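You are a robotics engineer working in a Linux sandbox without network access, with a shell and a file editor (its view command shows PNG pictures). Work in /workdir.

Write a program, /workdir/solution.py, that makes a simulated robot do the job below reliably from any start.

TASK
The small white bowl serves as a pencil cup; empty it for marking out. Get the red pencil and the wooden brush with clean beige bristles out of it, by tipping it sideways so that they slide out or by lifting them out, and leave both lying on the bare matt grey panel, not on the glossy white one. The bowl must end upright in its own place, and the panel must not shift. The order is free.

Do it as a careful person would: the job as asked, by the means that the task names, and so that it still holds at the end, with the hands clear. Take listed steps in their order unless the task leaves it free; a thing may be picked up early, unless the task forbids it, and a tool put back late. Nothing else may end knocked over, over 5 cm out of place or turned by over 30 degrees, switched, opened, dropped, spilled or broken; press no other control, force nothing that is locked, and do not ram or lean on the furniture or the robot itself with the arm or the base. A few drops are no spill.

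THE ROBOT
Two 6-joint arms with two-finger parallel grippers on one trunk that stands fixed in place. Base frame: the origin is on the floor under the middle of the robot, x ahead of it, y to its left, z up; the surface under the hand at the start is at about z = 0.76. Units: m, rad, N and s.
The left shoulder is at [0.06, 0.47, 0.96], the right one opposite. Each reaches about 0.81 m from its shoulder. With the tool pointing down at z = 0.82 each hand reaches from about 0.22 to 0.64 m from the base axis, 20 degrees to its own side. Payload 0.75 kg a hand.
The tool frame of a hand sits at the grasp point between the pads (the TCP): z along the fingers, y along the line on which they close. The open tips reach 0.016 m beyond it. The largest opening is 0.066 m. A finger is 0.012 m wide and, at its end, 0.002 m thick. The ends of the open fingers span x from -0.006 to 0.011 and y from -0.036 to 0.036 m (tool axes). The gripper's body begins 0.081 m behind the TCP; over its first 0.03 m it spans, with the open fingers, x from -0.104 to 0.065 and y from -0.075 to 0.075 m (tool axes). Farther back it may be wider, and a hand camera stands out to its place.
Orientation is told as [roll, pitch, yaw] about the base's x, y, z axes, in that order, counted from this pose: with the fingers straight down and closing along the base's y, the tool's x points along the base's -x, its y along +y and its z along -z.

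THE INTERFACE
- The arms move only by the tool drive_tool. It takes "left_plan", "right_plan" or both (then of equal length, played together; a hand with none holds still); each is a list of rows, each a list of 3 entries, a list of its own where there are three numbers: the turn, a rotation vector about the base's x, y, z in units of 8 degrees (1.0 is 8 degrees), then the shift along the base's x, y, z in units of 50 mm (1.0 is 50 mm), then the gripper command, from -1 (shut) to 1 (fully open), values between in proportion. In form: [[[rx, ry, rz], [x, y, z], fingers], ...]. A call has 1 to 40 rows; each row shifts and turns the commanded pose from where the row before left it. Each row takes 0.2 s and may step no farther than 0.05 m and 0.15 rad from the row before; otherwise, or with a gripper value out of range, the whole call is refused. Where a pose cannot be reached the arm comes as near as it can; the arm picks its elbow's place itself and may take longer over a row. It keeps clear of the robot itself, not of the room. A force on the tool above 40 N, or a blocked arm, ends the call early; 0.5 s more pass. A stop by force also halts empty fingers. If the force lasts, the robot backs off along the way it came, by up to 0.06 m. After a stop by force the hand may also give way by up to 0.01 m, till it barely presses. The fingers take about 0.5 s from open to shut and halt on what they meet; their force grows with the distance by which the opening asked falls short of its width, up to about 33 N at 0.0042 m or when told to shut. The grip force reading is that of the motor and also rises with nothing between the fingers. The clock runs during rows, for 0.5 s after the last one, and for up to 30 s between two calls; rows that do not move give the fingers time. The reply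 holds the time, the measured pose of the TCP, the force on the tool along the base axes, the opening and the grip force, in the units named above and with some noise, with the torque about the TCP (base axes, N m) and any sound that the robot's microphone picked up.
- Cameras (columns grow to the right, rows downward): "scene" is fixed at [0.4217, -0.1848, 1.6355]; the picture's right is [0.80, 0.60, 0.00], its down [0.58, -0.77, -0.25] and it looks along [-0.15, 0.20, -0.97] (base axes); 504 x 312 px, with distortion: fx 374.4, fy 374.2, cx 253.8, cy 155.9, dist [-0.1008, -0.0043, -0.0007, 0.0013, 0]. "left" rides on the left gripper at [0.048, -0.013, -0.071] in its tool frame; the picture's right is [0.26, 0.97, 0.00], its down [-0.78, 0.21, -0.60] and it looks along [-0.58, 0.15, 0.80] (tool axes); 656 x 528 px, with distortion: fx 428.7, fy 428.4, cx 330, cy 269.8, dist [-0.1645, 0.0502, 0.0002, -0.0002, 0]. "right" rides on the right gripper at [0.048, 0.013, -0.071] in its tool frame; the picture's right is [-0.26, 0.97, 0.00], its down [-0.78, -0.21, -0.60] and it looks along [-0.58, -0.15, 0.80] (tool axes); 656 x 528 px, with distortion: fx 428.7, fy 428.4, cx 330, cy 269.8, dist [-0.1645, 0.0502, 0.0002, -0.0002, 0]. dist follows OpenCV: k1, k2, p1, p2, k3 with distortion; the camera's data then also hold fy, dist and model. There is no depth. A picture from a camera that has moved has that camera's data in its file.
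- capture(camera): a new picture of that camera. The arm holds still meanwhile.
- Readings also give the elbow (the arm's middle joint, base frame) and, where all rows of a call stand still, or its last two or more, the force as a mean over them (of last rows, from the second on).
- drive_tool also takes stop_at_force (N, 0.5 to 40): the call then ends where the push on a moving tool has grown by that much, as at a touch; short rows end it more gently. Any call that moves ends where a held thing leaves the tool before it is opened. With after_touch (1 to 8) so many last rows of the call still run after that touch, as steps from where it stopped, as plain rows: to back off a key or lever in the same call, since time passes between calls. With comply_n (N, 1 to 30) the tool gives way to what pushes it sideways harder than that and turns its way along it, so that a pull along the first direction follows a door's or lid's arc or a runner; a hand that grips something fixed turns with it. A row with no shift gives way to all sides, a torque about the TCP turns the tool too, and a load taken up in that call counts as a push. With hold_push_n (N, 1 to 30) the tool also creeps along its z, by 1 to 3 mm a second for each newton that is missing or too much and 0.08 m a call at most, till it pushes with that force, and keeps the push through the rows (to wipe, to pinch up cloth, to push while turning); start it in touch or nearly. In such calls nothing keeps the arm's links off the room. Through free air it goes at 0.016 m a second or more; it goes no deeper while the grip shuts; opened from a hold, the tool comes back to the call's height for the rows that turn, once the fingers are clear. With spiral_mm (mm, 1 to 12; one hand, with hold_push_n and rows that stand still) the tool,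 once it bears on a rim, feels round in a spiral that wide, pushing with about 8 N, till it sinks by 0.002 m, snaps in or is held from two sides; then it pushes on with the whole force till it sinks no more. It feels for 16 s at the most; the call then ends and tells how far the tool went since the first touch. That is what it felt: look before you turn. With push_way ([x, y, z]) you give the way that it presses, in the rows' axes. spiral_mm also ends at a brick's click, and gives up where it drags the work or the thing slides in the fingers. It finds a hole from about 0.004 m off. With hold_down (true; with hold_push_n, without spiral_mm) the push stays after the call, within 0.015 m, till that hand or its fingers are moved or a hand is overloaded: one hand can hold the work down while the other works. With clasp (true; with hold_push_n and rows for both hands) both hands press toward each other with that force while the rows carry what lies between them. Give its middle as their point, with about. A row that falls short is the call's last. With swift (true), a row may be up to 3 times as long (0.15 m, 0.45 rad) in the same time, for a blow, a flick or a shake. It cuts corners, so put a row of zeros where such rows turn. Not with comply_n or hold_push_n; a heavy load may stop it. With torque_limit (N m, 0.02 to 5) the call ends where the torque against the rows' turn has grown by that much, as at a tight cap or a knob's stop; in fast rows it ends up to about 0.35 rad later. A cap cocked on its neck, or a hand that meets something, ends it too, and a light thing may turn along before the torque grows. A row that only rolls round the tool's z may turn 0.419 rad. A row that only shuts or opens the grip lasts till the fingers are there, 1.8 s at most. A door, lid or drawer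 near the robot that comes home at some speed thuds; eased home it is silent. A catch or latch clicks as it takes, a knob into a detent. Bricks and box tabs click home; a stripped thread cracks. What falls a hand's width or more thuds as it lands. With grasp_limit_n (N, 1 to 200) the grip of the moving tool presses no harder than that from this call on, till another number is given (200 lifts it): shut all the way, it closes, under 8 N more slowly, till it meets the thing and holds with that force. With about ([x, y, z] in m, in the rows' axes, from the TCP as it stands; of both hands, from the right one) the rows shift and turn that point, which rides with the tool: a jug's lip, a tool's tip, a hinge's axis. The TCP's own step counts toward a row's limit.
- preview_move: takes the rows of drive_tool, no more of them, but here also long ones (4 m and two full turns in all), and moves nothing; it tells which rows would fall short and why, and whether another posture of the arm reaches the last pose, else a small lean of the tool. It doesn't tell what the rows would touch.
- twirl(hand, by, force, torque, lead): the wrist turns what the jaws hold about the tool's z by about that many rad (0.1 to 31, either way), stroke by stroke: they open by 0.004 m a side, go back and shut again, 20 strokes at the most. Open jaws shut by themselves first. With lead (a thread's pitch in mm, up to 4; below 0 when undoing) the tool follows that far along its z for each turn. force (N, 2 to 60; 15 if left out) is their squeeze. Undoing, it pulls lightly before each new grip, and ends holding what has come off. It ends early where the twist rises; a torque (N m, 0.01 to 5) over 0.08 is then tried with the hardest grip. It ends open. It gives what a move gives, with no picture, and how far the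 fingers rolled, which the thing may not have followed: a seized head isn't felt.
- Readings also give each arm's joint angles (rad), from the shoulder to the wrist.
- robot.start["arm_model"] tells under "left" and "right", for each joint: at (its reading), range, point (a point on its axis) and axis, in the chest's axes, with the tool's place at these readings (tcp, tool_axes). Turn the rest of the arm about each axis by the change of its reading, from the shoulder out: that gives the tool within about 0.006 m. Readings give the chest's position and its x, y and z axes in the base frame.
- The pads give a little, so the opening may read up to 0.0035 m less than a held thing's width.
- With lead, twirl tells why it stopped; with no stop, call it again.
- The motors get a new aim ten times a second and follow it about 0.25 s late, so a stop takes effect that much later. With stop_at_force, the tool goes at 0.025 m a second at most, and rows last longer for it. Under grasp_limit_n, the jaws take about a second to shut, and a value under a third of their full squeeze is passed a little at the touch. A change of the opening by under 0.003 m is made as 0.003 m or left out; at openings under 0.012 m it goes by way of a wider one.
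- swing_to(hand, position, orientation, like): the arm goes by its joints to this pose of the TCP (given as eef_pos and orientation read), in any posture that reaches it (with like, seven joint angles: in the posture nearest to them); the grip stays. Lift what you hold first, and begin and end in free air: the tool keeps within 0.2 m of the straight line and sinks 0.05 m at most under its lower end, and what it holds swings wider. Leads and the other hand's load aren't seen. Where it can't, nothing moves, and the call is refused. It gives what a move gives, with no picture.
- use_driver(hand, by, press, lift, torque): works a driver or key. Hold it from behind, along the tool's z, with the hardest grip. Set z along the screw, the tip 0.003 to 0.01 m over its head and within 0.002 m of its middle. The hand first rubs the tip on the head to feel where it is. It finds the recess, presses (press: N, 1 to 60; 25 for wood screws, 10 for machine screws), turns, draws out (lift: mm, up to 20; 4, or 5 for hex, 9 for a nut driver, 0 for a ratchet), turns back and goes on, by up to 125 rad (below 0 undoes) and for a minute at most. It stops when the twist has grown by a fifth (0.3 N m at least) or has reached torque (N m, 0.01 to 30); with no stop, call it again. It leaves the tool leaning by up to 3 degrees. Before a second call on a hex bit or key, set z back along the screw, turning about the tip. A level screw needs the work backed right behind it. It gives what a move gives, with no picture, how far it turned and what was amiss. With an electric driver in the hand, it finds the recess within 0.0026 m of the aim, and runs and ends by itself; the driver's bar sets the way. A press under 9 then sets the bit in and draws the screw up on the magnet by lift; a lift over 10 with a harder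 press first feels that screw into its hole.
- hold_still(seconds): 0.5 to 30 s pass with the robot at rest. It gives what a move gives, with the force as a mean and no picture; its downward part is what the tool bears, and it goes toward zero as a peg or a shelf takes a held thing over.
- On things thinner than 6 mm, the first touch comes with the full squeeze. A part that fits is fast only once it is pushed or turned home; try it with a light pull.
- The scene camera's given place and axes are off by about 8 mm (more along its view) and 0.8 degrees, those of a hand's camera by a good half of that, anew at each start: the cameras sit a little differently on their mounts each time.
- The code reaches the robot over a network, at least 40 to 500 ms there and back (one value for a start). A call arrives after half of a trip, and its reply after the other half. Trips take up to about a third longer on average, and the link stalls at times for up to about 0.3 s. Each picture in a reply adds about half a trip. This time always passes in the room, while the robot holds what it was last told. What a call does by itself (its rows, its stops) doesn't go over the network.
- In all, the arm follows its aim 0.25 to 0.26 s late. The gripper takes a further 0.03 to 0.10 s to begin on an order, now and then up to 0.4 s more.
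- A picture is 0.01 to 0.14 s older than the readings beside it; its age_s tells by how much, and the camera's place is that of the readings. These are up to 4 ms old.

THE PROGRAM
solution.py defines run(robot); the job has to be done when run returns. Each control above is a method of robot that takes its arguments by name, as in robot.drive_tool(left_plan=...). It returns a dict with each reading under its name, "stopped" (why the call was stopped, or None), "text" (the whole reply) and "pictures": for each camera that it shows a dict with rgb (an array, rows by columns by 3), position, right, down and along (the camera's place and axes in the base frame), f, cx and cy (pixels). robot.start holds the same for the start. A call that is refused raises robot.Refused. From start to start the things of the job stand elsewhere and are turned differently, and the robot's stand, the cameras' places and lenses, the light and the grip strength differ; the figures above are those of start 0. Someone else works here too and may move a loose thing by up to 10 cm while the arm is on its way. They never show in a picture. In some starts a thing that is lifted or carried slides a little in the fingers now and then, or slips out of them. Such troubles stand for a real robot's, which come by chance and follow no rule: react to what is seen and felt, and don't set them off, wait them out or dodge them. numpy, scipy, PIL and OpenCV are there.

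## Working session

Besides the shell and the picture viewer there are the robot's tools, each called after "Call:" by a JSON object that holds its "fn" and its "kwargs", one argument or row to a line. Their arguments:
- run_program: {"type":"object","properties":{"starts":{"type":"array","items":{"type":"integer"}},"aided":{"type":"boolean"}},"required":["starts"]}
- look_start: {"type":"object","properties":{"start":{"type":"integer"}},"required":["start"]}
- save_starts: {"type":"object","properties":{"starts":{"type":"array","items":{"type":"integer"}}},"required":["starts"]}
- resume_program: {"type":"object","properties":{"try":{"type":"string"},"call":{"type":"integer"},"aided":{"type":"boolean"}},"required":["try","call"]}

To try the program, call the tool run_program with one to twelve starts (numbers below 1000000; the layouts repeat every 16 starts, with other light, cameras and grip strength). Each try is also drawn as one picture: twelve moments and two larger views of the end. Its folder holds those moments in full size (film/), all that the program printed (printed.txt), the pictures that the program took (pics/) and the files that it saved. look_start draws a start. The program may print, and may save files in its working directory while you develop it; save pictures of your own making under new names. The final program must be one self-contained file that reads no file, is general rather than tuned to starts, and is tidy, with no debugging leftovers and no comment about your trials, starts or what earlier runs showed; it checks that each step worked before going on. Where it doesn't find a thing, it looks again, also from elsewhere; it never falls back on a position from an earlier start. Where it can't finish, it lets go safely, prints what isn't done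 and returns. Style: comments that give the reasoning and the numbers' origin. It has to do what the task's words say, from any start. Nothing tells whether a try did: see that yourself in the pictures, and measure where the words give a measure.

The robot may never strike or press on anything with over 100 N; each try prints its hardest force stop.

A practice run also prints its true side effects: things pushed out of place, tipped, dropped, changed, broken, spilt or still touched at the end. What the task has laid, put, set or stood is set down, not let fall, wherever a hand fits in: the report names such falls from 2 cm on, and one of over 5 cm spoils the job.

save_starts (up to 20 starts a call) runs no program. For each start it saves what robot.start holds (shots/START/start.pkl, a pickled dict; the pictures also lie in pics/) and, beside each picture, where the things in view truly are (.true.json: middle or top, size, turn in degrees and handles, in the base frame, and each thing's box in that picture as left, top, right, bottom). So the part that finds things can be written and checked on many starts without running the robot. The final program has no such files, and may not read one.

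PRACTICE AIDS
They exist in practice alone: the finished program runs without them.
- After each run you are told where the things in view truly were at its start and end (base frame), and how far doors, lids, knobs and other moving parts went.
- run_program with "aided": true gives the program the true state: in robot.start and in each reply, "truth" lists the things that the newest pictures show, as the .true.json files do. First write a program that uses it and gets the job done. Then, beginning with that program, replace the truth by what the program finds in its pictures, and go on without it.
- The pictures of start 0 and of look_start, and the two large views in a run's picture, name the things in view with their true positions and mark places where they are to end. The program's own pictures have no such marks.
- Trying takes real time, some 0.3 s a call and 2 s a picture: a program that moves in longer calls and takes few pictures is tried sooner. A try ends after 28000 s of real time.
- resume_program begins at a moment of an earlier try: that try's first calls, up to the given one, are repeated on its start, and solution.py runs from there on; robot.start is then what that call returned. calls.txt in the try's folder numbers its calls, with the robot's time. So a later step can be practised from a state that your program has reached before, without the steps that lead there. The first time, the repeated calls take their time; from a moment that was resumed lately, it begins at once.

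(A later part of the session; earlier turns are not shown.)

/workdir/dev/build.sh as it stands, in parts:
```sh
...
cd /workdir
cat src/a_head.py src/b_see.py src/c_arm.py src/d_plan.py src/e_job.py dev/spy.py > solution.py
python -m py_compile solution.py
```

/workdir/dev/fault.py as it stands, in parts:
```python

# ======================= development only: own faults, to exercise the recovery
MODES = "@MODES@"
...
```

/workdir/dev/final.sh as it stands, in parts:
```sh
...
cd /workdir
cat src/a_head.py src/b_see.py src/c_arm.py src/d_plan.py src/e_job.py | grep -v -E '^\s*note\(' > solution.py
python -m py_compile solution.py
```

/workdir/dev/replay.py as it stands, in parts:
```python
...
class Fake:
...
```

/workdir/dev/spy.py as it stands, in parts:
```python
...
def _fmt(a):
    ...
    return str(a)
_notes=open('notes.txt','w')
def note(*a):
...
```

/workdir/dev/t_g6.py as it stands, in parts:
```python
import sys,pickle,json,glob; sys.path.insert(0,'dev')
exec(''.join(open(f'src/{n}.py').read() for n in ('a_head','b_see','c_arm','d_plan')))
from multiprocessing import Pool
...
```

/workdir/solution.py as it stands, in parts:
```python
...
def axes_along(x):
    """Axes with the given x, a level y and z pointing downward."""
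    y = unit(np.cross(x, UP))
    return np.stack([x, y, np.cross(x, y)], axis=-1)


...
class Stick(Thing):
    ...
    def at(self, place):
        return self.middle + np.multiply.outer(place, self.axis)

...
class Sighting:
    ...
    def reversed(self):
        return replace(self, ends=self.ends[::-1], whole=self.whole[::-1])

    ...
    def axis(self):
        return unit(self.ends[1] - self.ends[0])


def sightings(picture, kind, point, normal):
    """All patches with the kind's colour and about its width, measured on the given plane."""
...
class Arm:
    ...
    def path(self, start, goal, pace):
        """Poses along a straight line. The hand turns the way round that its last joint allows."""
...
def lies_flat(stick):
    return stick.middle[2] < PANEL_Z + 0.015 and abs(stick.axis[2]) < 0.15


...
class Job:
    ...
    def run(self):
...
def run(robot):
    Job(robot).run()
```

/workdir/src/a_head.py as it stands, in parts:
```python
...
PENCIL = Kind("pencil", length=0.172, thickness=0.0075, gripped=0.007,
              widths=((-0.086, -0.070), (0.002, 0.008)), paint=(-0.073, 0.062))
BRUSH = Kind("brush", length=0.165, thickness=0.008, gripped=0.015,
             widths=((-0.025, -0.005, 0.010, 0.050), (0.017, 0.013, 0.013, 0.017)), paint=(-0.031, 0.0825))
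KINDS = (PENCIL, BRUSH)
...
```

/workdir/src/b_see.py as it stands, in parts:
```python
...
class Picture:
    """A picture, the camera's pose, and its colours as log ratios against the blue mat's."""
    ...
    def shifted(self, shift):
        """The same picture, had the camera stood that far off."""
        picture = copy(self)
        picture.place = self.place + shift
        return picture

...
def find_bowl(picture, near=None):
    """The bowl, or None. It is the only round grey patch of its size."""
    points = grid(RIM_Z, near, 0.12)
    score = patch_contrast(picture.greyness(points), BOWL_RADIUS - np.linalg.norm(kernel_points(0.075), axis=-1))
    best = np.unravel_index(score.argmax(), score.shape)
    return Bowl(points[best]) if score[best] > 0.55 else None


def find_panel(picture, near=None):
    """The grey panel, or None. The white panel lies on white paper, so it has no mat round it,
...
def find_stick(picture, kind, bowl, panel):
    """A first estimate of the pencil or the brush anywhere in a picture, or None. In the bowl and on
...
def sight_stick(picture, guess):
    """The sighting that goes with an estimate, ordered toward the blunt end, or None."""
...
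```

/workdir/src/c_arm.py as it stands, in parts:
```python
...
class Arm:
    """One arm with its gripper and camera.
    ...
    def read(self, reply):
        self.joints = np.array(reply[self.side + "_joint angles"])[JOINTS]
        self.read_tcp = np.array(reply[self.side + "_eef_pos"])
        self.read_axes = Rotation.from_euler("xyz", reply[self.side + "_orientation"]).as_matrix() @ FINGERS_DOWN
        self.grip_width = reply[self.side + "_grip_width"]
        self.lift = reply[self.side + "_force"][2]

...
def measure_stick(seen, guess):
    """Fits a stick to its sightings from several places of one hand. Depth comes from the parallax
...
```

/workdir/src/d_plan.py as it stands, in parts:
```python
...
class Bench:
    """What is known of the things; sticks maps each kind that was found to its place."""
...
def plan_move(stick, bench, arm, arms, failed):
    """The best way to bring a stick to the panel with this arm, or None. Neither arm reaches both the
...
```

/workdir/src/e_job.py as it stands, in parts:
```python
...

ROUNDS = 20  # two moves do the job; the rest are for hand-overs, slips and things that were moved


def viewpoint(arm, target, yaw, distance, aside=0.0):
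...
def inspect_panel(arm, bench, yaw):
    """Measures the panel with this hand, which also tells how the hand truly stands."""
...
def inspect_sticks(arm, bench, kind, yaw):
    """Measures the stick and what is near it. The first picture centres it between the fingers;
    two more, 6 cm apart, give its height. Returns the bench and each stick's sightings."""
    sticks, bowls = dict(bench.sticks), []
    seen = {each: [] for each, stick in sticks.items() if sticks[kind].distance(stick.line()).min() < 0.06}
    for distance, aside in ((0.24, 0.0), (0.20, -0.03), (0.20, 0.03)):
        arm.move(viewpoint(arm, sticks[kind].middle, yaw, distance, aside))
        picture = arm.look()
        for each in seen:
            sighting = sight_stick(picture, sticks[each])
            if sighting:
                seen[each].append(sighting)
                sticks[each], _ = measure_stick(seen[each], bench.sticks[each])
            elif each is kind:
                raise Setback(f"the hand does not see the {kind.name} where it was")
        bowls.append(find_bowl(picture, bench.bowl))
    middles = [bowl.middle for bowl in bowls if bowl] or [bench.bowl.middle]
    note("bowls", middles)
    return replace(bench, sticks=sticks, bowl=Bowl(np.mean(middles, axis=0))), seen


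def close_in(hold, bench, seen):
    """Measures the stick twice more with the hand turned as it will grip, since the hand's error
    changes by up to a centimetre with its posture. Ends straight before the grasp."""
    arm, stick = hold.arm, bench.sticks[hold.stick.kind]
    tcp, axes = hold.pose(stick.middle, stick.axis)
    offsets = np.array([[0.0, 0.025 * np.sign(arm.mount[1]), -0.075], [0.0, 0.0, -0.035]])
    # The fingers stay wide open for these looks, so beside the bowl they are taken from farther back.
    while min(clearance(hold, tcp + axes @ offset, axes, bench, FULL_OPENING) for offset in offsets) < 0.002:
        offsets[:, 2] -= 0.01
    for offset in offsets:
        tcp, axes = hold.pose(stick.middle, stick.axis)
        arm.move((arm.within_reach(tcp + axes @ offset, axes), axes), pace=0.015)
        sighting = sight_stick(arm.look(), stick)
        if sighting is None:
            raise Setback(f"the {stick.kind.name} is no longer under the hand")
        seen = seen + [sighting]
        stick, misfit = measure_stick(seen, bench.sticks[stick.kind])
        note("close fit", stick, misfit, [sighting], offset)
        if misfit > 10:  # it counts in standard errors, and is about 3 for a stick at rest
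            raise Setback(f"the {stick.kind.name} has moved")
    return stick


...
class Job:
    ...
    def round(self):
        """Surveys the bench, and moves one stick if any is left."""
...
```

View /workdir/view/h197.png

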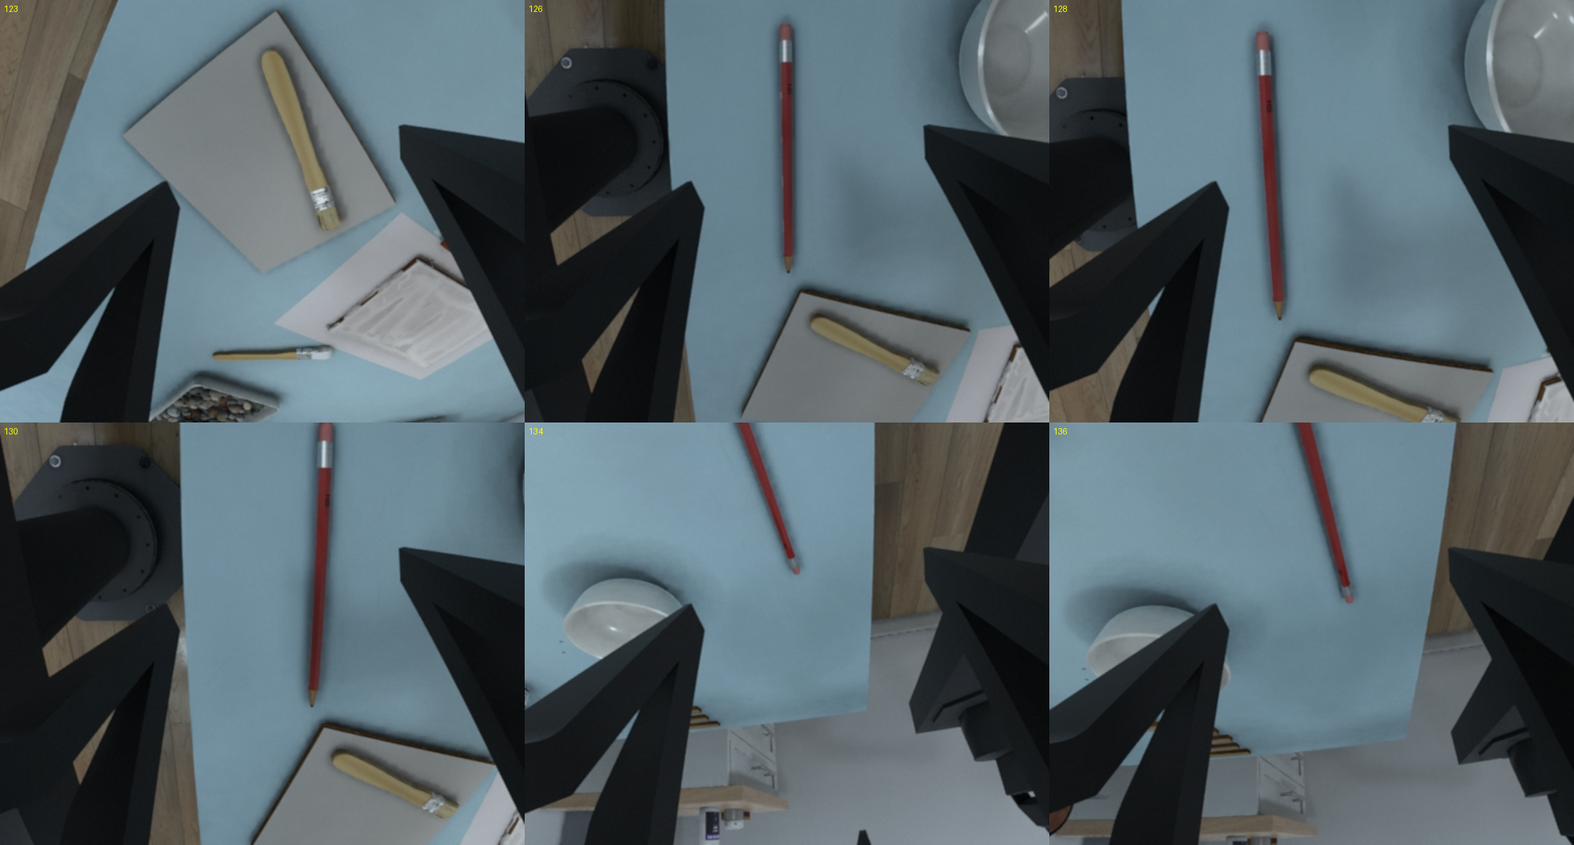

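```bash
cd /workdir && cat src/a_head.py src/b_see.py
```

```text
"""Lift the red pencil and the clean brush out of the bowl and lay them on the grey panel.

The scene camera says roughly where things are. A hand then measures them with its own camera,
because only that camera is fixed to the fingers. One "stick" (pencil or brush) at a time is taken,
carried and set down, and the bench is surveyed anew after each move, so a slip or a thing that
somebody has shifted merely leads to another round. The bowl itself is never gripped.
Units are m, rad and s, in the base frame.
"""
from contextlib import suppress
from copy import copy
from dataclasses import dataclass, replace
from itertools import product

import cv2
import numpy as np
from scipy import ndimage
from scipy.optimize import least_squares, lsq_linear
from scipy.spatial import cKDTree
from scipy.spatial.transform import Rotation

UP = np.array([0.0, 0.0, 1.0])
FINGERS_DOWN = np.diag([-1.0, 1.0, -1.0])  # tool axes at orientation [0, 0, 0]

# The bench and the things' own sizes; where they stand is always taken from pictures.
TABLE_Z = 0.760
PANEL_Z = TABLE_Z + 0.008
PANEL_HALF = np.array([0.149, 0.191]) / 2
RIM_Z = TABLE_Z + 0.051
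BOWL_RADIUS = 0.059
BOWL_WALL = ((0.0, 0.028, 0.046, 0.055, 0.0575), (0.004, 0.004, 0.018, 0.035, 0.049))  # radius, height

# The gripper, from the robot's description.
FULL_OPENING = 0.066
TIP_REACH = 0.016  # the tips end this far beyond the TCP
TIP_HALF_WIDTH = 0.006


class Setback(Exception):
    """A step did not work out; the job goes on from a fresh look at the bench."""


def unit(v):
    return v / np.linalg.norm(v, axis=-1, keepdims=True)


def wrap(angle, period=2 * np.pi):
    return (angle + period / 2) % period - period / 2


def turn(vector):
    """Rotation matrix of a rotation vector."""
    return cv2.Rodrigues(np.asarray(vector, float))[0]


def turn_vector(matrix):
    return Rotation.from_matrix(matrix).as_rotvec()


def heading(yaw, rise=0.0):
    return np.array([np.cos(yaw) * np.cos(rise), np.sin(yaw) * np.cos(rise), np.sin(rise)])


def axes_along(x):
    """Axes with the given x, a level y and z pointing downward."""
    y = unit(np.cross(x, UP))
    return np.stack([x, y, np.cross(x, y)], axis=-1)


def ramp(value, low, high):
    """0 at low, 1 at high, and in proportion between."""
    return np.clip((value - low) / (high - low), 0.0, 1.0)


@dataclass(frozen=True)
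class Kind:
    """The pencil or the brush. Places along it count from its middle toward its blunt end."""
    name: str
    length: float
    thickness: float
    gripped: float  # the most that shut fingers read on it; the pads give a little
    widths: tuple  # places along it, and its widths there
    paint: tuple   # where its long one-coloured part begins and ends

    def width(self, place):
        return np.interp(place, *self.widths)


PENCIL = Kind("pencil", length=0.172, thickness=0.0075, gripped=0.007,
              widths=((-0.086, -0.070), (0.002, 0.008)), paint=(-0.073, 0.062))
BRUSH = Kind("brush", length=0.165, thickness=0.008, gripped=0.015,
             widths=((-0.025, -0.005, 0.010, 0.050), (0.017, 0.013, 0.013, 0.017)), paint=(-0.031, 0.0825))
KINDS = (PENCIL, BRUSH)


class Thing:
    """Something on the bench, known by its middle."""

    def shifted(self, shift):
        return replace(self, middle=self.middle + shift)

    def apart(self, points):
        """How far from its middle the points are, seen from above."""
        return np.linalg.norm(points[..., :2] - self.middle[:2], axis=-1)


@dataclass(frozen=True)
class Stick(Thing):
    """Where the pencil or the brush is; axis points to its blunt end."""
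    kind: Kind
    middle: np.ndarray
    axis: np.ndarray

    def at(self, place):
        return self.middle + np.multiply.outer(place, self.axis)

    def line(self, count=25):
        return self.at(np.linspace(-0.5, 0.5, count) * self.kind.length)

    def distance(self, points):
        """How far from its surface the points are."""
        place = np.clip((points - self.middle) @ self.axis, -self.kind.length / 2, self.kind.length / 2)
        return np.linalg.norm(points - self.at(place), axis=-1) - self.kind.width(place) / 2


@dataclass(frozen=True)
class Bowl(Thing):
    """The bowl, by the middle of its rim."""
    middle: np.ndarray

    def distance(self, points):
        """How far from its wall, which is 6 mm thick, the points are."""
        wall = np.array([np.interp(np.linspace(0, 4, 41), range(5), part) for part in BOWL_WALL]).T
        return cKDTree(wall).query(np.stack([self.apart(points), points[..., 2] - TABLE_Z], axis=-1))[0] - 0.003


@dataclass(frozen=True)
class Panel(Thing):
    """The grey panel's top face; yaw is the direction of its short side."""
    middle: np.ndarray
    yaw: float

    def local(self, points):
        return ((points - self.middle) @ turn(self.yaw * UP))[..., :2]

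    def world(self, local):
        return self.middle + local @ turn(self.yaw * UP)[:, :2].T

    def margin(self, points):
        """How far inside the edge the points are, seen from above."""
        return (PANEL_HALF - np.abs(self.local(points))).min(axis=-1)


# ---------------------------------------------------------------------------- seeing

CELL = 0.002  # of the maps in which things are sought; about a pixel of the scene camera


class Picture:
    """A picture, the camera's pose, and its colours as log ratios against the blue mat's."""

    def __init__(self, data):
        self.lens = np.array([[data["f"], 0, data["cx"]], [0, data["fy"], data["cy"]], [0, 0, 1.0]])
        self.distortion = np.asarray(data["dist"], float)
        self.place = np.array(data["position"], float)
        self.axes = Rotation.from_matrix(np.array([data["right"], data["down"], data["along"]]).T).as_matrix()
        self.tcp = None  # set for a hand's camera

        # The offset of 6 grey levels keeps the grain of dark pixels out of the ratios.
        logs = np.log(cv2.GaussianBlur(data["rgb"].astype(np.float32), (0, 0), 0.8) + 6)
        red, green, blue = np.moveaxis(logs, -1, 0)
        warm, yellow = red - green, green - blue
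        # The mat is the least red of the bright things; its colour stands for light and cast.
        bright = green > np.percentile(green, 90) - 0.7
        smooth = cv2.blur(warm, (7, 7))
        mat = bright & (smooth <= np.percentile(smooth[bright], 25))
        self.warm, self.yellow, self.light = (a - np.median(a[mat]) for a in (warm, yellow, green))

        # The robot is black, and its parts always reach in from the picture's border.
        dark = (self.light < -0.65) & (self.warm < 0.3) & (self.yellow < 0.3)
        labels, _ = ndimage.label(np.pad(ndimage.binary_opening(dark, border_value=1), 1, constant_values=True))
        self.hidden = labels[1:-1, 1:-1] == labels[0, 0]

    def colour(self, kind):
        """How much each pixel looks like the kind's paint. Sun and shade move warm and yellow
        alike, so differences of the two hold in both. Mat, bowl and panel give up to 0.1, paint 0.35 and up."""
        if kind is PENCIL:
            return self.warm - self.yellow
        return (1.8 * self.yellow - 0.9 * self.warm) * (self.warm < 0.55)  # redder is the orange board

    def greyness(self, points):
        """For a grid of points: 1 on grey and white things, 0 on the mat and on coloured or dark ones,
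        and 0.5 out of sight."""
        grey = self.sample(self.warm - 0.5 * self.yellow, points, 0.0)
        # Grey reads 0.12 and more. Sun on the mat reads up to 0.06, but in patches wider than the panel.
        sun = ndimage.grey_opening(np.clip(cv2.blur(grey, (5, 5)), 0, 0.06), round(0.17 / CELL), mode="constant")
        pale = ramp(self.light, -1.2, -0.9) * ramp(np.maximum(self.warm, self.yellow), 0.45, 0.35)
        return np.nan_to_num(ramp(grey - sun, 0.035, 0.085) * self.sample(pale, points), nan=0.5)

    def shifted(self, shift):
        """The same picture, had the camera stood that far off."""
        picture = copy(self)
        picture.place = self.place + shift
        return picture

    def project(self, points):
        """Pixels of points; those behind or far beside the camera land outside the picture."""
        local = (points - self.place) @ self.axes
        x, y = np.moveaxis(local[..., :2] / np.maximum(local[..., 2:], 1e-6), -1, 0)
        k1, k2, p1, p2 = self.distortion[:4]
        r2 = np.minimum(x * x + y * y, 1.5)
        gain = 1 + k1 * r2 + k2 * r2 * r2
        bent = np.stack([x * gain + 2 * p1 * x * y + p2 * (r2 + 2 * x * x),
                         y * gain + 2 * p2 * x * y + p1 * (r2 + 2 * y * y)], axis=-1)
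        return np.where(r2[..., None] < 1.5, bent * np.diag(self.lens)[:2] + self.lens[:2, 2], -99.0)

    def rays(self, pixels):
        """Unit directions in which the pixels look."""
        flat = cv2.undistortPoints(np.asarray(pixels, float).reshape(-1, 1, 2), self.lens, self.distortion)[:, 0]
        return unit(np.c_[flat, np.ones(len(flat))]) @ self.axes.T

    def on_plane(self, pixels, point, normal):
        rays = self.rays(pixels)
        slope = np.minimum(rays @ normal, -0.05)  # rays that miss the plane end far away
        return self.place + rays * (((point - self.place) @ normal) / slope)[:, None]

    def sample(self, image, points, unseen=np.nan):
        """The image's values at a grid of points, and `unseen` where they are out of sight."""
        pixels = self.project(points).astype(np.float32)
        masked = np.where(self.hidden, np.nan, image).astype(np.float32)
        values = cv2.remap(masked, pixels, None, cv2.INTER_LINEAR, borderValue=np.nan)
        return np.where(np.isnan(values), np.float32(unseen), values)


def grid(z, near=None, reach=0.0):
    """Level grid of points round a thing, or over all of the bench that the hands can reach."""
    (x0, y0), (x1, y1) = near.middle[:2] + [[-reach], [reach]] if near else ((0.10, -0.65), (0.85, 0.65))
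    x, y = np.meshgrid(np.arange(x0, x1, CELL), np.arange(y0, y1, CELL), indexing="ij")
    return np.stack([x, y, np.full_like(x, z)], axis=-1)


def patch_contrast(grey, inside):
    """For each cell of a greyness map: how much greyer it is just inside an outline than just outside.
    `inside` holds the distance inside the outline; the bands leave 3 mm for blur and perspective."""
    inner, outer = (inside > 0.003) & (inside < 0.020), (inside < -0.003) & (inside > -0.012)
    return cv2.filter2D(grey, -1, (inner / inner.sum() - outer / outer.sum()).astype(np.float32))


def kernel_points(reach):
    steps = np.arange(-round(reach / CELL), round(reach / CELL) + 1) * CELL
    return np.stack(np.meshgrid(steps, steps, [0.0], indexing="ij"), axis=-1)[:, :, 0]


def find_bowl(picture, near=None):
    """The bowl, or None. It is the only round grey patch of its size."""
    points = grid(RIM_Z, near, 0.12)
    score = patch_contrast(picture.greyness(points), BOWL_RADIUS - np.linalg.norm(kernel_points(0.075), axis=-1))
    best = np.unravel_index(score.argmax(), score.shape)
    return Bowl(points[best]) if score[best] > 0.55 else None


def find_panel(picture, near=None):
    """The grey panel, or None. The white panel lies on white paper, so it has no mat round it,
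    and the paper is too large to fit the outline on all sides."""
    points = grid(PANEL_Z, near, 0.17)
    grey = picture.greyness(points)
    # In full view the panel scores 0.8 and more, and the paper about 0.6.
    found, highest, yaws, scales = None, 0.65, np.arange(0, 180, 3), [1.0]
    handicap = np.linalg.norm(points[..., :2], axis=-1) > 0.6  # nothing could be laid on it farther out
    if near:
        # A close look may show only a part of it; what that leaves open stays as it was.
        highest, yaws, handicap = 0.25, np.degrees(near.yaw) + np.arange(-12, 13, 3), 2.0 * near.apart(points)
    elif picture.tcp is not None:
        # A hand's unknown lean changes sizes by up to 6 %; with that leeway the paper scores up to 0.7.
        highest, scales = 0.76, [0.94, 1.0, 1.06]
    for yaw, scale in product(np.radians(yaws), scales):
        score = patch_contrast(grey, Panel(np.zeros(3), yaw).margin(kernel_points(0.135) / scale)) - handicap
        best = np.unravel_index(score.argmax(), score.shape)
        if score[best] > highest:
            found, highest = Panel(points[best], yaw), score[best]
    return found


def panel_edge_rays(picture, panel, reach):
    """Rays to the top face's edge, sought across the expected outline from the inside outward:
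    the first sharp change of colour is the edge, whether the mat or the brown side follows."""
    step = 0.5 * np.linalg.norm(panel.middle - picture.place) / picture.lens[0, 0]  # half a pixel
    across = np.arange(-reach, reach, step)
    lines = []
    for axis, sign in product((0, 1), (-1, 1)):
        along = np.arange(0.008 - PANEL_HALF[1 - axis], PANEL_HALF[1 - axis] - 0.008, 0.001)
        pair = np.meshgrid(sign * (PANEL_HALF[axis] + across), along[:len(along) // 4 * 4])
        lines.append(panel.world(np.stack(pair[::1 - 2 * axis], axis=-1)))
    points = np.concatenate(lines)
    # Four neighbouring lines are averaged against the grain; chroma changes less than light does.
    change = 0.0
    for image, weight in ((picture.warm, 1.0), (picture.yellow, 0.6), (picture.light, 0.25)):
        values = picture.sample(image, points).reshape(-1, 4, len(across)).mean(axis=1)
        change = change + (weight * ndimage.gaussian_filter1d(values, 1.5, axis=1, order=1)) ** 2
    change = np.sqrt(change)
    points = points.reshape(-1, 4, len(across), 3).mean(axis=1)
    rays = []
    for profile, line in zip(change, points):
        if np.isnan(profile).any() or profile.max() < 0.006:
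            continue
        peak = np.argmax(profile > max(0.006, 0.35 * profile.max()))
        while peak + 1 < len(profile) and profile[peak + 1] > profile[peak]:
            peak += 1
        rays.append(line[peak] - picture.place)
    return unit(np.reshape(rays, (-1, 3)))


@dataclass(frozen=True)
class Sighting:
    """A long patch of paint in a picture: its centre line's two ends, laid on an assumed plane."""
    picture: Picture
    ends: np.ndarray
    whole: tuple  # for each end: is it the paint's own end, and not cut off by a finger or the border
    width: float

    def reversed(self):
        return replace(self, ends=self.ends[::-1], whole=self.whole[::-1])

    @property
    def length(self):
        return np.linalg.norm(self.ends[1] - self.ends[0])

    @property
    def axis(self):
        return unit(self.ends[1] - self.ends[0])


def sightings(picture, kind, point, normal):
    """All patches with the kind's colour and about its width, measured on the given plane."""
    colour = np.where(picture.hidden, 0, picture.colour(kind))
    cut = ndimage.binary_dilation(picture.hidden, iterations=4, border_value=1)
    labels, _ = ndimage.label(colour > 0.17, np.ones((3, 3)))
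    found = []
    for label, box in enumerate(ndimage.find_objects(labels), 1):
        patch = labels[box] == label
        if patch.sum() < 30:
            continue
        # The outline lies where the colour has fallen to half; this also sheds reflections.
        parts, _ = ndimage.label(patch & (colour[box] > 0.5 * np.percentile(colour[box][patch], 85)), np.ones((3, 3)))
        rows, columns = np.nonzero(parts == np.bincount(parts[parts > 0]).argmax())
        rows, columns = rows + box[0].start, columns + box[1].start
        if len(rows) >= 30:
            points = picture.on_plane(np.c_[columns, rows], point, normal)
            found.append(centre_line(picture, points, cut[rows, columns], normal))
    widest = max(kind.widths[1])
    return [s for s in found if s and 0.3 * widest < s.width < 1.3 * widest + 0.004]


def centre_line(picture, points, cut, normal):
    """Fits a line through the middles of a patch's slices. It leaves out those that are cut off,
    and those that bulge because something of the same colour lies behind."""
    origin, count = np.median(points, axis=0), 20
    core = points[np.linalg.norm(points - origin, axis=1) < 0.05]
    if len(core) < 20:
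        return None
    axis = np.linalg.svd(core - core.mean(axis=0), full_matrices=False)[2][0]
    side = np.cross(normal, axis)
    along, across = (points - origin) @ axis, (points - origin) @ side
    slices = ((along - along.min()) / (np.ptp(along) + 1e-9) * count).astype(int) == np.arange(count)[:, None]
    slices = slices[slices.any(axis=1)]
    if not 0.03 < np.ptp(along) < 0.25 or len(slices) < 8:
        return None
    bounds = np.array([np.percentile(across[s], (1, 99)) for s in slices])
    places, middles, widths = np.array([along[s].mean() for s in slices]), bounds.mean(axis=1), np.ptp(bounds, axis=1)
    pixel = np.linalg.norm(origin - picture.place) / picture.lens[0, 0]
    sound = ~(slices & cut).any(axis=1) & (widths < 1.3 * np.median(widths) + 2 * pixel)
    used = np.flatnonzero(sound[1:-1]) + 1
    if len(used) < 5:
        return None
    line = np.array([0.0, np.median(middles[used])])
    for _ in range(4):
        errors = np.abs(np.polyval(line, places) - middles)
        line = np.polyfit(places[used], middles[used], 1, w=1 / (errors[used] + np.median(errors[used]) + 1e-5))
    sound &= errors < 0.002 + 1.5 * pixel
    limits = np.array([along.min(), along.max()])
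    ends = origin + np.outer(limits, axis) + np.outer(np.polyval(line, limits), side)
    return Sighting(picture, ends, (sound[:2].all(), sound[-2:].all()), np.median(widths[used]))


def end_mark(sighting, kind):
    """How clearly a second patch of the colour follows beyond a metal ferrule at the sighting's end:
    the pencil's eraser, or beige bristles. Slats and the brush that is white with glue have none."""
    beyond = np.arange(0.003, 0.045 if kind is BRUSH else 0.025, 0.001)
    points = sighting.ends[1] + np.outer(beyond, sighting.axis)
    colour = sighting.picture.sample(sighting.picture.colour(kind), points[None], 0.0)[0]
    return np.minimum(colour - 0.09, colour - np.minimum.accumulate(colour)).max()


def find_stick(picture, kind, bowl, panel):
    """A first estimate of the pencil or the brush anywhere in a picture, or None. In the bowl and on
    the panel there is nothing like them but each other. Elsewhere red blotches on the slats and the
    white panel's brown side look alike, so there a stick must show in full length and width, with its mark."""
    found = []
    for z in (RIM_Z, PANEL_Z):
        for sighting in sightings(picture, kind, z * UP, UP):
            in_bowl = bowl.apart(np.linspace(*sighting.ends, 9)).min() < BOWL_RADIUS - 0.01
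            share = sighting.length / np.ptp(kind.paint)
            marks = [end_mark(each, kind) for each in (sighting.reversed(), sighting)]
            # The scene camera blurs the eraser, but the blotches as well.
            marked = max(marks) > 0.09 or (kind is PENCIL and picture.tcp is None)
            in_full = share > 0.7 and all(sighting.whole) and sighting.width > 0.5 * max(kind.widths[1]) and marked
            on_panel = panel.margin(sighting.ends.mean(axis=0)) > 0
            if in_bowl != (z == RIM_Z) or not 0.45 < share < 1.25 or not (in_bowl or on_panel or in_full):
                continue
            # Order the ends toward the blunt one; where no mark shows, that is the outer one.
            remote = (bowl if in_bowl else panel).apart(sighting.ends)
            order = remote if max(marks) < 0.06 else marks if kind is PENCIL else marks[::-1]
            ends = sighting.ends[np.argsort(order)]
            stick = stick_through(kind, ends)
            if in_bowl:
                # With one end in the bowl it leans on the rim, rising by 0.35 of its length.
                inside = bowl.apart(stick.line(2)) < BOWL_RADIUS
                raised = 0.35 * share * (int(inside[0]) - int(inside[1])) * np.array(kind.paint)
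                rays = ends - picture.place
                stick = stick_through(kind, ends + rays * (raised / rays[:, 2])[:, None])
            found.append((abs(share - 1) - (in_bowl or on_panel), stick))
    return min(found, key=lambda pair: pair[0])[1] if found else None


def stick_through(kind, ends):
    axis = unit(ends[1] - ends[0])
    return Stick(kind, ends.mean(axis=0) - np.mean(kind.paint) * axis, axis)


def anchored(picture, bowl, panel):
    """A hand's picture, shifted till the nearer of the bowl and the panel shows where it is known to be.
    The hand's readings alone leave it centimetres off, which would put a stick beside the bowl, not in it."""
    known, find = min((bowl, find_bowl), (panel, find_panel), key=lambda pair: pair[0].apart(picture.tcp))
    seen = find(picture)
    return picture.shifted(known.middle - seen.middle) if seen and known.apart(seen.middle) < 0.08 else picture


def sight_stick(picture, guess):
    """The sighting that goes with an estimate, ordered toward the blunt end, or None."""
    kind, frame = guess.kind, axes_along(guess.axis)
    found = []
    for sighting in sightings(picture, kind, guess.middle, -frame[:, 2]):
        sighting = sighting if sighting.axis @ guess.axis > 0 else sighting.reversed()
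        along, across, _ = (sighting.ends.mean(axis=0) - guess.at(np.mean(kind.paint))) @ frame
        # The scene camera and the arm's readings together are off by up to 35 mm.
        if abs(across) < 0.04 and abs(along) < 0.06 and sighting.axis @ guess.axis > 0.9:
            found.append(sighting)
    return max(found, key=lambda s: s.length, default=None)
```

```bash
cd /workdir && cat > dev/t_other.py <<'E'
import sys, json, pickle, numpy as np
from PIL import Image
src=''.join(open(f'src/{n}.py').read() for n in ('a_head','b_see','c_arm','d_plan','e_job'))
spy=open('dev/spy.py').read()
exec(src); exec(spy[:spy.index("_notes=open")])
def note(*a): print('   ',_fmt(a))
def load(n):
    d=json.load(open(f'runs/047_start197/pics/{n}.json')); d['rgb']=np.array(Image.open(f'runs/047_start197/pics/{n}.png').convert('RGB')); return d
start,_=pickle.load(open('runs/051_start197/log.pkl','rb'))
class R:
    Refused=Exception
    def __init__(s,q): s.start=start; s.q=list(q)
    def capture(s,camera): return {'pictures':{camera:load(s.q.pop(0)+'_'+camera)}}
for scene,q in (('098',['100','103','105','107']),('121',['123','126','128','130'])):
    r=R(q); arm=Arm(r,'right'); left=Arm(r,'left'); arm.move=lambda *a,**k:None
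    arm.error=np.r_[0,0,0.0006,np.radians([0.95,4.1,0])]; arm.levelled=True
    view=Picture(load(scene+'_scene')).shifted(np.array([0.008,-0.016,0]))
    bowl,panel=find_bowl(view),find_panel(view)
    sticks={k:find_stick(view,k,bowl,panel) for k in KINDS}
    note('survey',panel,bowl,*sticks.values())
    b=inspect_panel(arm,Bench(view,panel,bowl,sticks),0.0)
    note('aligned',*b.sticks.values())
    b,seen=inspect_sticks(arm,b,PENCIL,0.0)
    note('measured',*b.sticks.values(),seen.get(BRUSH))
    note(plan_move(b.sticks[PENCIL],b,arm,[left,arm],[]))
E
python dev/t_other.py
```

```text
    survey [panel [ 420. -122.] yaw 69.0] [bowl [500. 162.]] [pen [340.2  83.4 768. ] yaw 93.3 rise 0.0] [bru [433.5 -94.1 768. ] yaw 146.1 rise 0.0]
    panel [panel [ 419.7 -121.9] yaw 69.8] [0.  0.  0.4] [ 0.79  3.77 -0.  ]
    aligned [pen [339.9  83.5 768. ] yaw 93.3 rise 0.0] [bru [433.2 -94.  768. ] yaw 146.1 rise 0.0]
    bowls [499.7 162.1 811. ]
    measured [pen [338.9  92.  762.6] yaw 93.0 rise 1.2] [bru [433.2 -94.  768. ] yaw 146.1 rise 0.0] 
    [right c=2.5 final=True s=-12 way=-1 lean=10 -> [pen [ 410.  -148.2  771.8] yaw -40.2 rise 0.0]]
    survey [panel [ 420. -122.] yaw 69.0] [bowl [500. 162.]] [pen [340.2  83.4 768. ] yaw 93.2 rise 0.0] [bru [432.6 -93.6 768. ] yaw 146.3 rise 0.0]
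    panel [panel [ 419.7 -122.4] yaw 69.8] [0.  0.  0.1] [ 0.78  3.78 -0.  ]
    aligned [pen [339.9  83.  768. ] yaw 93.2 rise 0.0] [bru [432.3 -93.9 768. ] yaw 146.3 rise 0.0]
    bowls [499.7 161.6 811. ]
    measured [pen [333.9  88.6 766.1] yaw 93.4 rise 3.3] [bru [378.6  10.9 867.6] yaw 130.0 rise 28.1] <120 w15.9 11> <118 w16.5 01> <237 w6.3 00>
    [right c=11.9 final=True s=-24 way=-1 lean=20 -> [pen [429.4 -96.1 771.8] yaw 139.8 rise 0.0]]
```

```bash
cd /workdir && cat dev/replay2.py; echo ------; cat dev/t_sight.py | head -60; ls runs/*/log.pkl | wc -l; ls runs/*/log.pkl | sed 's/_start.*//' | sort | uniq -c | tr '\n' ' '; nproc; df -h . | tail -1
```

```text
import sys, io, contextlib, os
os.environ['OMP_NUM_THREADS']=os.environ['OPENBLAS_NUM_THREADS']='1'
sys.path.insert(0,'dev')
from replay import *
def one(run):
    S = load('dev/cand_v3.py'); out = []; robot = Fake(run + '/log.pkl')
    ls, ms = S.least_squares, S.measure_stick; last = {}
    def spy_ls(*a, **k):
        last['f'] = ls(*a, **k); return last['f']
    def spy(seen, guess):
        st, m = ms(seen, guess); f = last['f']; old = np.sqrt(2 * f.cost)
        if sys._getframe(1).f_code.co_name == 'close_in':
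            out.append((run[5:], robot.i, guess.kind.name, 'flat' if S.lies_flat(st) else 'bowl', len(seen), round(old, 1), round(m, 1), np.round(np.sinh(f.fun[[-3, -1]] / 1.5), 1)))
        return st, old
    S.least_squares, S.measure_stick = spy_ls, spy
    try:
        with contextlib.redirect_stdout(io.StringIO()): S.run(robot)
    except End as e: pass
    except Exception as e: print(run, 'ERR', repr(e)[:80])
    return out
if __name__ == '__main__':
    with Pool(2) as p:
        for out in p.imap(one, [r for r in sys.argv[1:] if os.path.exists(r + '/log.pkl')]):
            for o in out: print(*o, flush=True)
------
import sys,pickle
exec(''.join(open(f'src/{n}.py').read() for n in ('a_head','b_see','c_arm')))
class Fake:
    def capture(s,camera): return {'pictures':{camera:s.pic}}
ims=[]
for run,kind,ns,mid,side,err in (('009_start6',BRUSH,(11,13,15,17),(0.466,0.094,0.811),'right',(-2.1,-3,0)),('009_start6',PENCIL,(37,39,41,43),(0.443,0.099,0.811),'right',(-2.1,-3,0)),
      ('009_start0',BRUSH,(11,13,15,17),(0.47,0.15,0.811),'left',(0.5,-3.8,0)),('009_start0',PENCIL,(37,39,41,43),(0.44,0.15,0.811),'left',(0.5,-3.8,0))):
    start,log=pickle.load(open(f'runs/{run}/log.pkl','rb')); rob=Fake(); rob.start=start; a=Arm(rob,side); a.error[3:]=np.radians(err); a.error[2]=-0.0015
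    g=Stick(kind,np.array(mid),heading(1.52,0.35)); seen=[]; m=g
    for n in ns:
        rob.pic=log[n-1][2]['pictures'][side]; p=a.look(); s=sight_stick(p,m)
        seen.append(s); m,c=measure_stick(seen,g)
        print(run,n,round(s.length*1e3),[int(w) for w in s.whole],np.round(m.middle*1e3,1),np.round(np.degrees(np.arcsin(m.axis[2])),1),round(c,1))
        if n==ns[-1]:
            im=rob.pic['rgb'][:,:,::-1].copy()
            for e in p.project(s.ends): cv2.circle(im,tuple(int(v) for v in e),5,(0,255,0),1)
            for e in p.project(m.at(np.array(kind.paint))): cv2.circle(im,tuple(int(v) for v in e),3,(255,0,255),-1)
            ims.append(im)
cv2.imwrite('view/a.png',np.vstack([np.hstack(ims[:2]),np.hstack(ims[2:])]))
140
      1 runs/007       4 runs/008       6 runs/009       8 runs/010      12 runs/011       4 runs/012       6 runs/013       3 runs/014       4 runs/015       4 runs/016       6 runs/017       4 runs/018       4 runs/019       2 runs/020      12 runs/026      12 runs/027       6 runs/028       5 runs/029       2 runs/033       6 runs/034       4 runs/035       2 runs/038       3 runs/040       4 runs/041       6 runs/042       6 runs/043       3 runs/044       1 runs/051 2
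/dev/vda        252G   12G   70G  15% /
```

```bash
cd /workdir && cat dev/replay.py; ls -d runs/0{26,27,28,29,33,34,35,38,40,41,42,43,44}_* | head -0; for r in 026 027 028 029 033 034 035 038 040 041 042 043 044; do d=$(ls -d runs/${r}_* | head -1); echo $r $(ls $d | tr '\n' ' ') $(grep -c FAULT $d/solution.py); done
```

```text
"""Replays logged replies through a build of the program, to see what the close looks measure."""
import sys, pickle, glob, io, contextlib, importlib.util, numpy as np
from multiprocessing import Pool
def load(path):
    spec = importlib.util.spec_from_file_location('S', path); S = importlib.util.module_from_spec(spec); sys.modules['S'] = S; spec.loader.exec_module(S); return S
class End(BaseException): pass
class Fake:
    class Refused(Exception): pass
        s.start, s.log = pickle.load(open(path, 'rb')); s.i = 0
    def __getattr__(s, name):
        def call(**k):
            while s.i < len(s.log) and s.log[s.i][0] == 'capture' and name != 'capture': s.i += 1
            if s.i >= len(s.log) or s.log[s.i][0] != name: raise End(f'diverged at {s.i}/{len(s.log)}')
            n, kk, r = s.log[s.i]; s.i += 1
            if name == 'capture' and kk != k: raise End(f'diverged at {s.i}')
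            return r
        return call
def one(run):
    S = load('dev/final_v2.py'); out = []; robot = Fake(run + '/log.pkl')
    sight = S.sight_stick
    def spy(picture, guess):
        s = sight(picture, guess)
        caller = sys._getframe(1).f_code.co_name
        if s is not None and caller == 'close_in':
            off = (s.ends - guess.middle) @ guess.axis - guess.kind.paint
            out.append((run[5:], robot.i, guess.kind.name, off * 1e3, s.whole, bool(S.lies_flat(guess)), [S.end_mark(e, guess.kind) for e in (s.reversed(), s)]))
        return s
    S.sight_stick = spy
    try:
        with contextlib.redirect_stdout(io.StringIO()): S.run(robot)
    except End as e: print(run, e)
    return out
if __name__ == '__main__':
    with Pool(4) as p:
        for out in p.imap(one, sys.argv[1:]):
            for r, i, k, off, whole, flat, marks in out:
                print(r, i, k, 'flat' if flat else 'bowl', np.round(off, 1), [int(w) for w in whole], np.round(marks, 2))
026 calls.txt film film.png held.pkl log.pkl notes.txt pics printed.txt solution.py 0
027 calls.txt film film.png held.pkl log.pkl notes.txt pics printed.txt solution.py 0
028 calls.txt film film.png log.pkl notes.txt pics printed.txt solution.py 0
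029 calls.txt film film.png held.pkl log.pkl notes.txt pics printed.txt solution.py 0
033 calls.txt film film.png log.pkl notes.txt pics printed.txt solution.py 0
034 calls.txt film film.png log.pkl notes.txt pics printed.txt solution.py 0
035 calls.txt film film.png log.pkl notes.txt pics printed.txt solution.py 0
038 calls.txt film film.png log.pkl notes.txt pics printed.txt solution.py 0
040 calls.txt faulted_scene.png film film.png log.pkl notes.txt pics printed.txt solution.py 0
041 calls.txt faulted_scene.png film film.png log.pkl notes.txt pics printed.txt solution.py 0
042 calls.txt faulted_scene.png film film.png log.pkl notes.txt pics printed.txt solution.py 0
043 calls.txt faulted_scene.png film film.png log.pkl notes.txt pics printed.txt solution.py 0
044 calls.txt film film.png log.pkl notes.txt pics printed.txt solution.py 0
```

```bash
cd /workdir && cat > dev/replay3.py <<'E'
import sys, io, contextlib, os, types
os.environ['OMP_NUM_THREADS']=os.environ['OPENBLAS_NUM_THREADS']='1'
sys.path.insert(0,'dev')
from replay import *
def one(run):
    src=open(run+'/solution.py').read().split('# ======================= development only')[0]
    S=types.ModuleType('S'); sys.modules['S']=S; exec(compile(src,'S','exec'),S.__dict__); S.note=lambda *a:None
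    out=[]; robot=Fake(run+'/log.pkl'); last={}
    ls,ms,ss=S.least_squares,S.measure_stick,S.sight_stick
    def spy_ls(*a,**k):
        last['f']=ls(*a,**k); return last['f']
    def spy_ms(seen,guess):
        r=ms(seen,guess); fr=sys._getframe(1)
        if fr.f_code.co_name=='inspect_sticks':
            st=r[0]
            out.append(('M',run[5:],robot.i,guess.kind.name,guess.kind is fr.f_locals['kind'],bool(S.lies_flat(guess)),len(seen),float(np.sqrt(2*last['f'].cost)),float(r[1]),(st.middle-guess.middle)*1e3,float(np.degrees(np.arcsin(st.axis[2])-np.arcsin(guess.axis[2])))))
        return r
    def spy_ss(picture,guess):
        kind,frame=guess.kind,S.axes_along(guess.axis); c=[]
        for s in S.sightings(picture,kind,guess.middle,-frame[:,2]):
            s=s if s.axis@guess.axis>0 else s.reversed()
            al,ac,_=(s.ends.mean(axis=0)-guess.at(np.mean(kind.paint)))@frame
            if abs(ac)<0.04 and abs(al)<0.06 and s.axis@guess.axis>0.9: c.append((s.length*1e3,s.width*1e3,[int(w) for w in s.whole]))
        out.append(('S',run[5:],robot.i,kind.name,sys._getframe(1).f_code.co_name,c))
        return ss(picture,guess)
    S.least_squares,S.measure_stick,S.sight_stick=spy_ls,spy_ms,spy_ss
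    try:
        with contextlib.redirect_stdout(io.StringIO()): S.run(robot)
    except End as e: print(run,e)
    except Exception as e: print(run,'ERR',repr(e)[:80])
    return out
if __name__=='__main__':
    with Pool(2) as p: res=sum(p.map(one,[r for r in sys.argv[1:] if os.path.exists(r+'/log.pkl')],1),[])
    pickle.dump(res,open('dev/replay3.pkl','wb')); print(len(res))
E
time python dev/replay3.py runs/0{26,27,28,29,33,34,35,38,44,51}_*
```

```text
runs/035_start100 diverged at 8/239
runs/035_start117 diverged at 8/107
runs/035_start143 diverged at 8/185
runs/035_start16 diverged at 8/106
runs/044_start148 diverged at 8/163
runs/044_start155 diverged at 7
1636
real	6m40.711s
user	12m47.693s
sys	0m4.445s
```

```bash
cd /workdir && python - <<'E'
import pickle, numpy as np
res=pickle.load(open('dev/replay3.pkl','rb'))
M=[r for r in res if r[0]=='M']; S=[r for r in res if r[0]=='S']
for tgt in (True,False):
    for n in (1,2,3):
        c=np.array([r[7] for r in M if r[4]==tgt and r[6]==n]); e=np.array([r[8] for r in M if r[4]==tgt and r[6]==n])
        print('target' if tgt else 'other',n,len(c),'cost',np.round(np.percentile(c,[50,90,99,100]),1),'with ends',np.round(np.percentile(e,[50,90,99,100]),1))
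print('large')
for r in M:
    if r[7]>5 or abs(r[9][2])>22 or abs(r[10])>14: print(r[1:7],round(r[7],1),round(r[8],1),np.round(r[9]),round(r[10]))
print('multi')
for r in S:
    if len(r[5])>1: print(r[1:5],[(round(a),round(b,1),w) for a,b,w in r[5]])
for k in ('pencil','brush'):
    L=np.array([max(r[5])[:2] for r in S if r[3]==k and r[5]])
    print(k,len(L),np.round(np.percentile(L,[0,1,50,99,100],axis=0).T,1))
print('odd')
for r in S:
    if r[5] and (max(r[5])[0]>(165 if r[3]=='pencil' else 140) or max(r[5])[1]<(4.5 if r[3]=='pencil' else 10)): print(r[1:5],[(round(a),round(b,1),w) for a,b,w in r[5]])
E
```

```text
target 1 152 cost [0.3 0.6 1.7 2.1] with ends [0.3 0.6 1.7 2.1]
target 2 152 cost [0.9 1.5 3.7 4.2] with ends [0.9 1.5 3.7 4.2]
target 3 152 cost [1.6 2.3 6.2 6.4] with ends [1.6 2.3 6.2 6.4]
other 1 70 cost [0.3 0.6 3.1 3.2] with ends [0.3 0.6 3.1 3.2]
other 2 69 cost [1.  1.9 3.4 5.6] with ends [1.  1.9 3.4 5.6]
other 3 69 cost [1.6 2.7 5.5 7.7] with ends [1.6 2.7 5.5 7.7]
large
('026_start7', 89, 'brush', True, True, 2) 3.5 3.5 [ 7. -9. 28.] -10
('026_start7', 91, 'brush', True, True, 3) 6.4 6.4 [ 3. -2. 23.] -10
('026_start7', 91, 'pencil', False, True, 1) 3.0 3.0 [ 1. 44. 13.] -35
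('026_start7', 163, 'brush', False, True, 1) 3.2 3.2 [-22. -10. -14.] -33
('026_start7', 165, 'brush', False, True, 2) 5.6 5.6 [-14.  -7.  -4.] 15
('026_start7', 167, 'brush', False, True, 3) 7.7 7.7 [-14.  -9.  -7.] 8
('026_start7', 239, 'pencil', True, True, 1) 1.7 1.7 [-19.  17.  -0.] -17
('026_start7', 241, 'pencil', True, True, 2) 2.5 2.5 [-15.   1.  25.] -23
('026_start7', 243, 'pencil', True, True, 3) 2.6 2.6 [-16.   2.  26.] -23
('033_start127', 15, 'brush', True, False, 3) 6.1 6.1 [ 0.  5. -1.] 0
('034_start127', 15, 'brush', True, False, 3) 6.4 6.4 [ 0.  6. -2.] 0
('038_start156', 22, 'pencil', True, False, 1) 2.1 2.1 [  2.  40. -14.] -16
('038_start156', 24, 'pencil', True, False, 2) 2.1 2.1 [ 2. 42. -7.] -19
('038_start156', 26, 'pencil', True, False, 3) 2.2 2.2 [ 2. 41. -8.] -19
('038_start156', 63, 'pencil', True, False, 2) 2.5 2.5 [ 4. 46. -1.] 18
('038_start156', 65, 'pencil', True, False, 3) 3.0 3.0 [ 2. 44. -3.] 19
multi
('026_start7', 306, 'pencil', 'inspect_sticks') [(76, np.float64(7.6), [0, 0]), (35, np.float64(7.4), [1, 0])]
('026_start999999', 77, 'pencil', 'inspect_sticks') [(38, np.float64(7.6), [1, 0]), (66, np.float64(7.4), [0, 1])]
pencil 538 [[ 39.   76.6 138.9 158.1 172. ]
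 [  3.4   5.5   6.3   7.5  10.9]]
brush 422 [[ 61.6  65.7 118.1 140.5 155.1]
 [ 13.   13.2  14.8  17.8  22.5]]
odd
('026_start0', 11, 'pencil', 'inspect_sticks') [(166, np.float64(6.5), [1, 1])]
('026_start0', 11, 'brush', 'inspect_sticks') [(141, np.float64(15.6), [1, 1])]
('026_start56', 59, 'pencil', 'inspect_sticks') [(127, np.float64(3.4), [1, 1])]
('026_start7', 200, 'brush', 'inspect_sticks') [(155, np.float64(15.5), [0, 1])]
('027_start0', 11, 'pencil', 'inspect_sticks') [(167, np.float64(6.4), [1, 1])]
('027_start0', 11, 'brush', 'inspect_sticks') [(141, np.float64(15.5), [1, 1])]
('027_start12', 42, 'brush', 'inspect_sticks') [(142, np.float64(16.8), [1, 0])]
('028_start12', 40, 'brush', 'inspect_sticks') [(141, np.float64(16.7), [1, 0])]
('038_start156', 61, 'pencil', 'inspect_sticks') [(172, np.float64(6.4), [1, 1])]
```

```bash
cd /workdir && python - <<'E'
import re
def sub(path, old, new):
    s=open(path).read(); assert s.count(old)==1,(path,old); open(path,'w').write(s.replace(old,new))
sub('src/b_see.py','''    return max(found, key=lambda s: s.length, default=None)
''','''    # The panel's brown side has the brush's colour too, but it is narrower: the most paint wins.
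    return max(found, key=lambda s: min(s.length, np.ptp(kind.paint)) * s.width, default=None)
''')
sub('src/e_job.py','''ROUNDS = 20  # two moves do the job; the rest are for hand-overs, slips and things that were moved
''','''ROUNDS = 20  # two moves do the job; the rest are for hand-overs, slips and things that were moved
MISFIT = 10  # the most that sightings may disagree, in standard errors; a stick at rest gives about 3
''')
sub('src/e_job.py','''            sighting = sight_stick(picture, sticks[each])
            if sighting:
                seen[each].append(sighting)
                sticks[each], _ = measure_stick(seen[each], bench.sticks[each])
            elif each is kind:
''','''            sighting = sight_stick(picture, sticks[each])
            stick, misfit = measure_stick(seen[each] + [sighting], bench.sticks[each]) if sighting else (None, np.inf)
            note("sighted", each.name, stick, misfit, [sighting])
            if misfit <= MISFIT:
                sticks[each], seen[each] = stick, seen[each] + [sighting]
            elif each is kind:
''')
sub('src/e_job.py','''        if misfit > 10:  # it counts in standard errors, and is about 3 for a stick at rest
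''','''        if misfit > MISFIT:
''')
E
python dev/t_other.py | tail -12
echo "--- with the old choice of patch, to test the misfit guard alone"
sed 's/^exec(src);/src=src.replace("min(s.length, np.ptp(kind.paint)) * s.width","s.length"); exec(src);/' dev/t_other.py > /tmp/t_other2.py && python /tmp/t_other2.py | tail -9
```

```text
    survey [panel [ 420. -122.] yaw 69.0] [bowl [500. 162.]] [pen [340.2  83.4 768. ] yaw 93.2 rise 0.0] [bru [432.6 -93.6 768. ] yaw 146.3 rise 0.0]
    panel [panel [ 419.7 -122.4] yaw 69.8] [0.  0.  0.1] [ 0.78  3.78 -0.  ]
    aligned [pen [339.9  83.  768. ] yaw 93.2 rise 0.0] [bru [432.3 -93.9 768. ] yaw 146.3 rise 0.0]
    sighted pencil [pen [334.6  91.  764.5] yaw 92.8 rise 3.0] 0.4 <133 w6.1 11>
    sighted brush [bru [428.1 -88.3 765.6] yaw 146.3 rise -1.7] 0.3 <120 w15.9 11>
    sighted pencil [pen [333.   89.  770.3] yaw 93.6 rise 7.8] 1.1 <138 w6.4 11>
    sighted brush [bru [423.2 -78.2 775.5] yaw 144.7 rise 2.6] 1.2 <118 w16.5 01>
    sighted pencil [pen [333.9  88.6 766.1] yaw 93.4 rise 3.3] 1.8 <140 w6.3 11>
    sighted brush [bru [423.3 -81.7 774.4] yaw 145.2 rise 1.4] 1.6 <124 w15.4 11>
    bowls [499.7 161.6 811. ]
    measured [pen [333.9  88.6 766.1] yaw 93.4 rise 3.3] [bru [423.3 -81.7 774.4] yaw 145.2 rise 1.4] <120 w15.9 11> <118 w16.5 01> <124 w15.4 11>
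    [right c=1.7 final=True s=-16 way=-1 lean=5 -> [pen [ 410.  -148.6  771.8] yaw -40.2 rise 0.0]]
--- with the old choice of patch, to test the misfit guard alone
    sighted pencil [pen [334.6  91.  764.5] yaw 92.8 rise 3.0] 0.4 <133 w6.1 11>
    sighted brush [bru [428.1 -88.3 765.6] yaw 146.3 rise -1.7] 0.3 <120 w15.9 11>
    sighted pencil [pen [333.   89.  770.3] yaw 93.6 rise 7.8] 1.1 <138 w6.4 11>
    sighted brush [bru [423.2 -78.2 775.5] yaw 144.7 rise 2.6] 1.2 <118 w16.5 01>
    sighted pencil [pen [333.9  88.6 766.1] yaw 93.4 rise 3.3] 1.8 <140 w6.3 11>
    sighted brush [bru [378.6  10.9 867.6] yaw 130.0 rise 28.1] 12.3 <237 w6.3 00>
    bowls [499.7 161.6 811. ]
    measured [pen [333.9  88.6 766.1] yaw 93.4 rise 3.3] [bru [423.2 -78.2 775.5] yaw 144.7 rise 2.6] <120 w15.9 11> <118 w16.5 01>
    [right c=1.5 final=True s=-16 way=-1 lean=5 -> [pen [ 412.8 -141.1  771.8] yaw -45.2 rise 0.0]]
```

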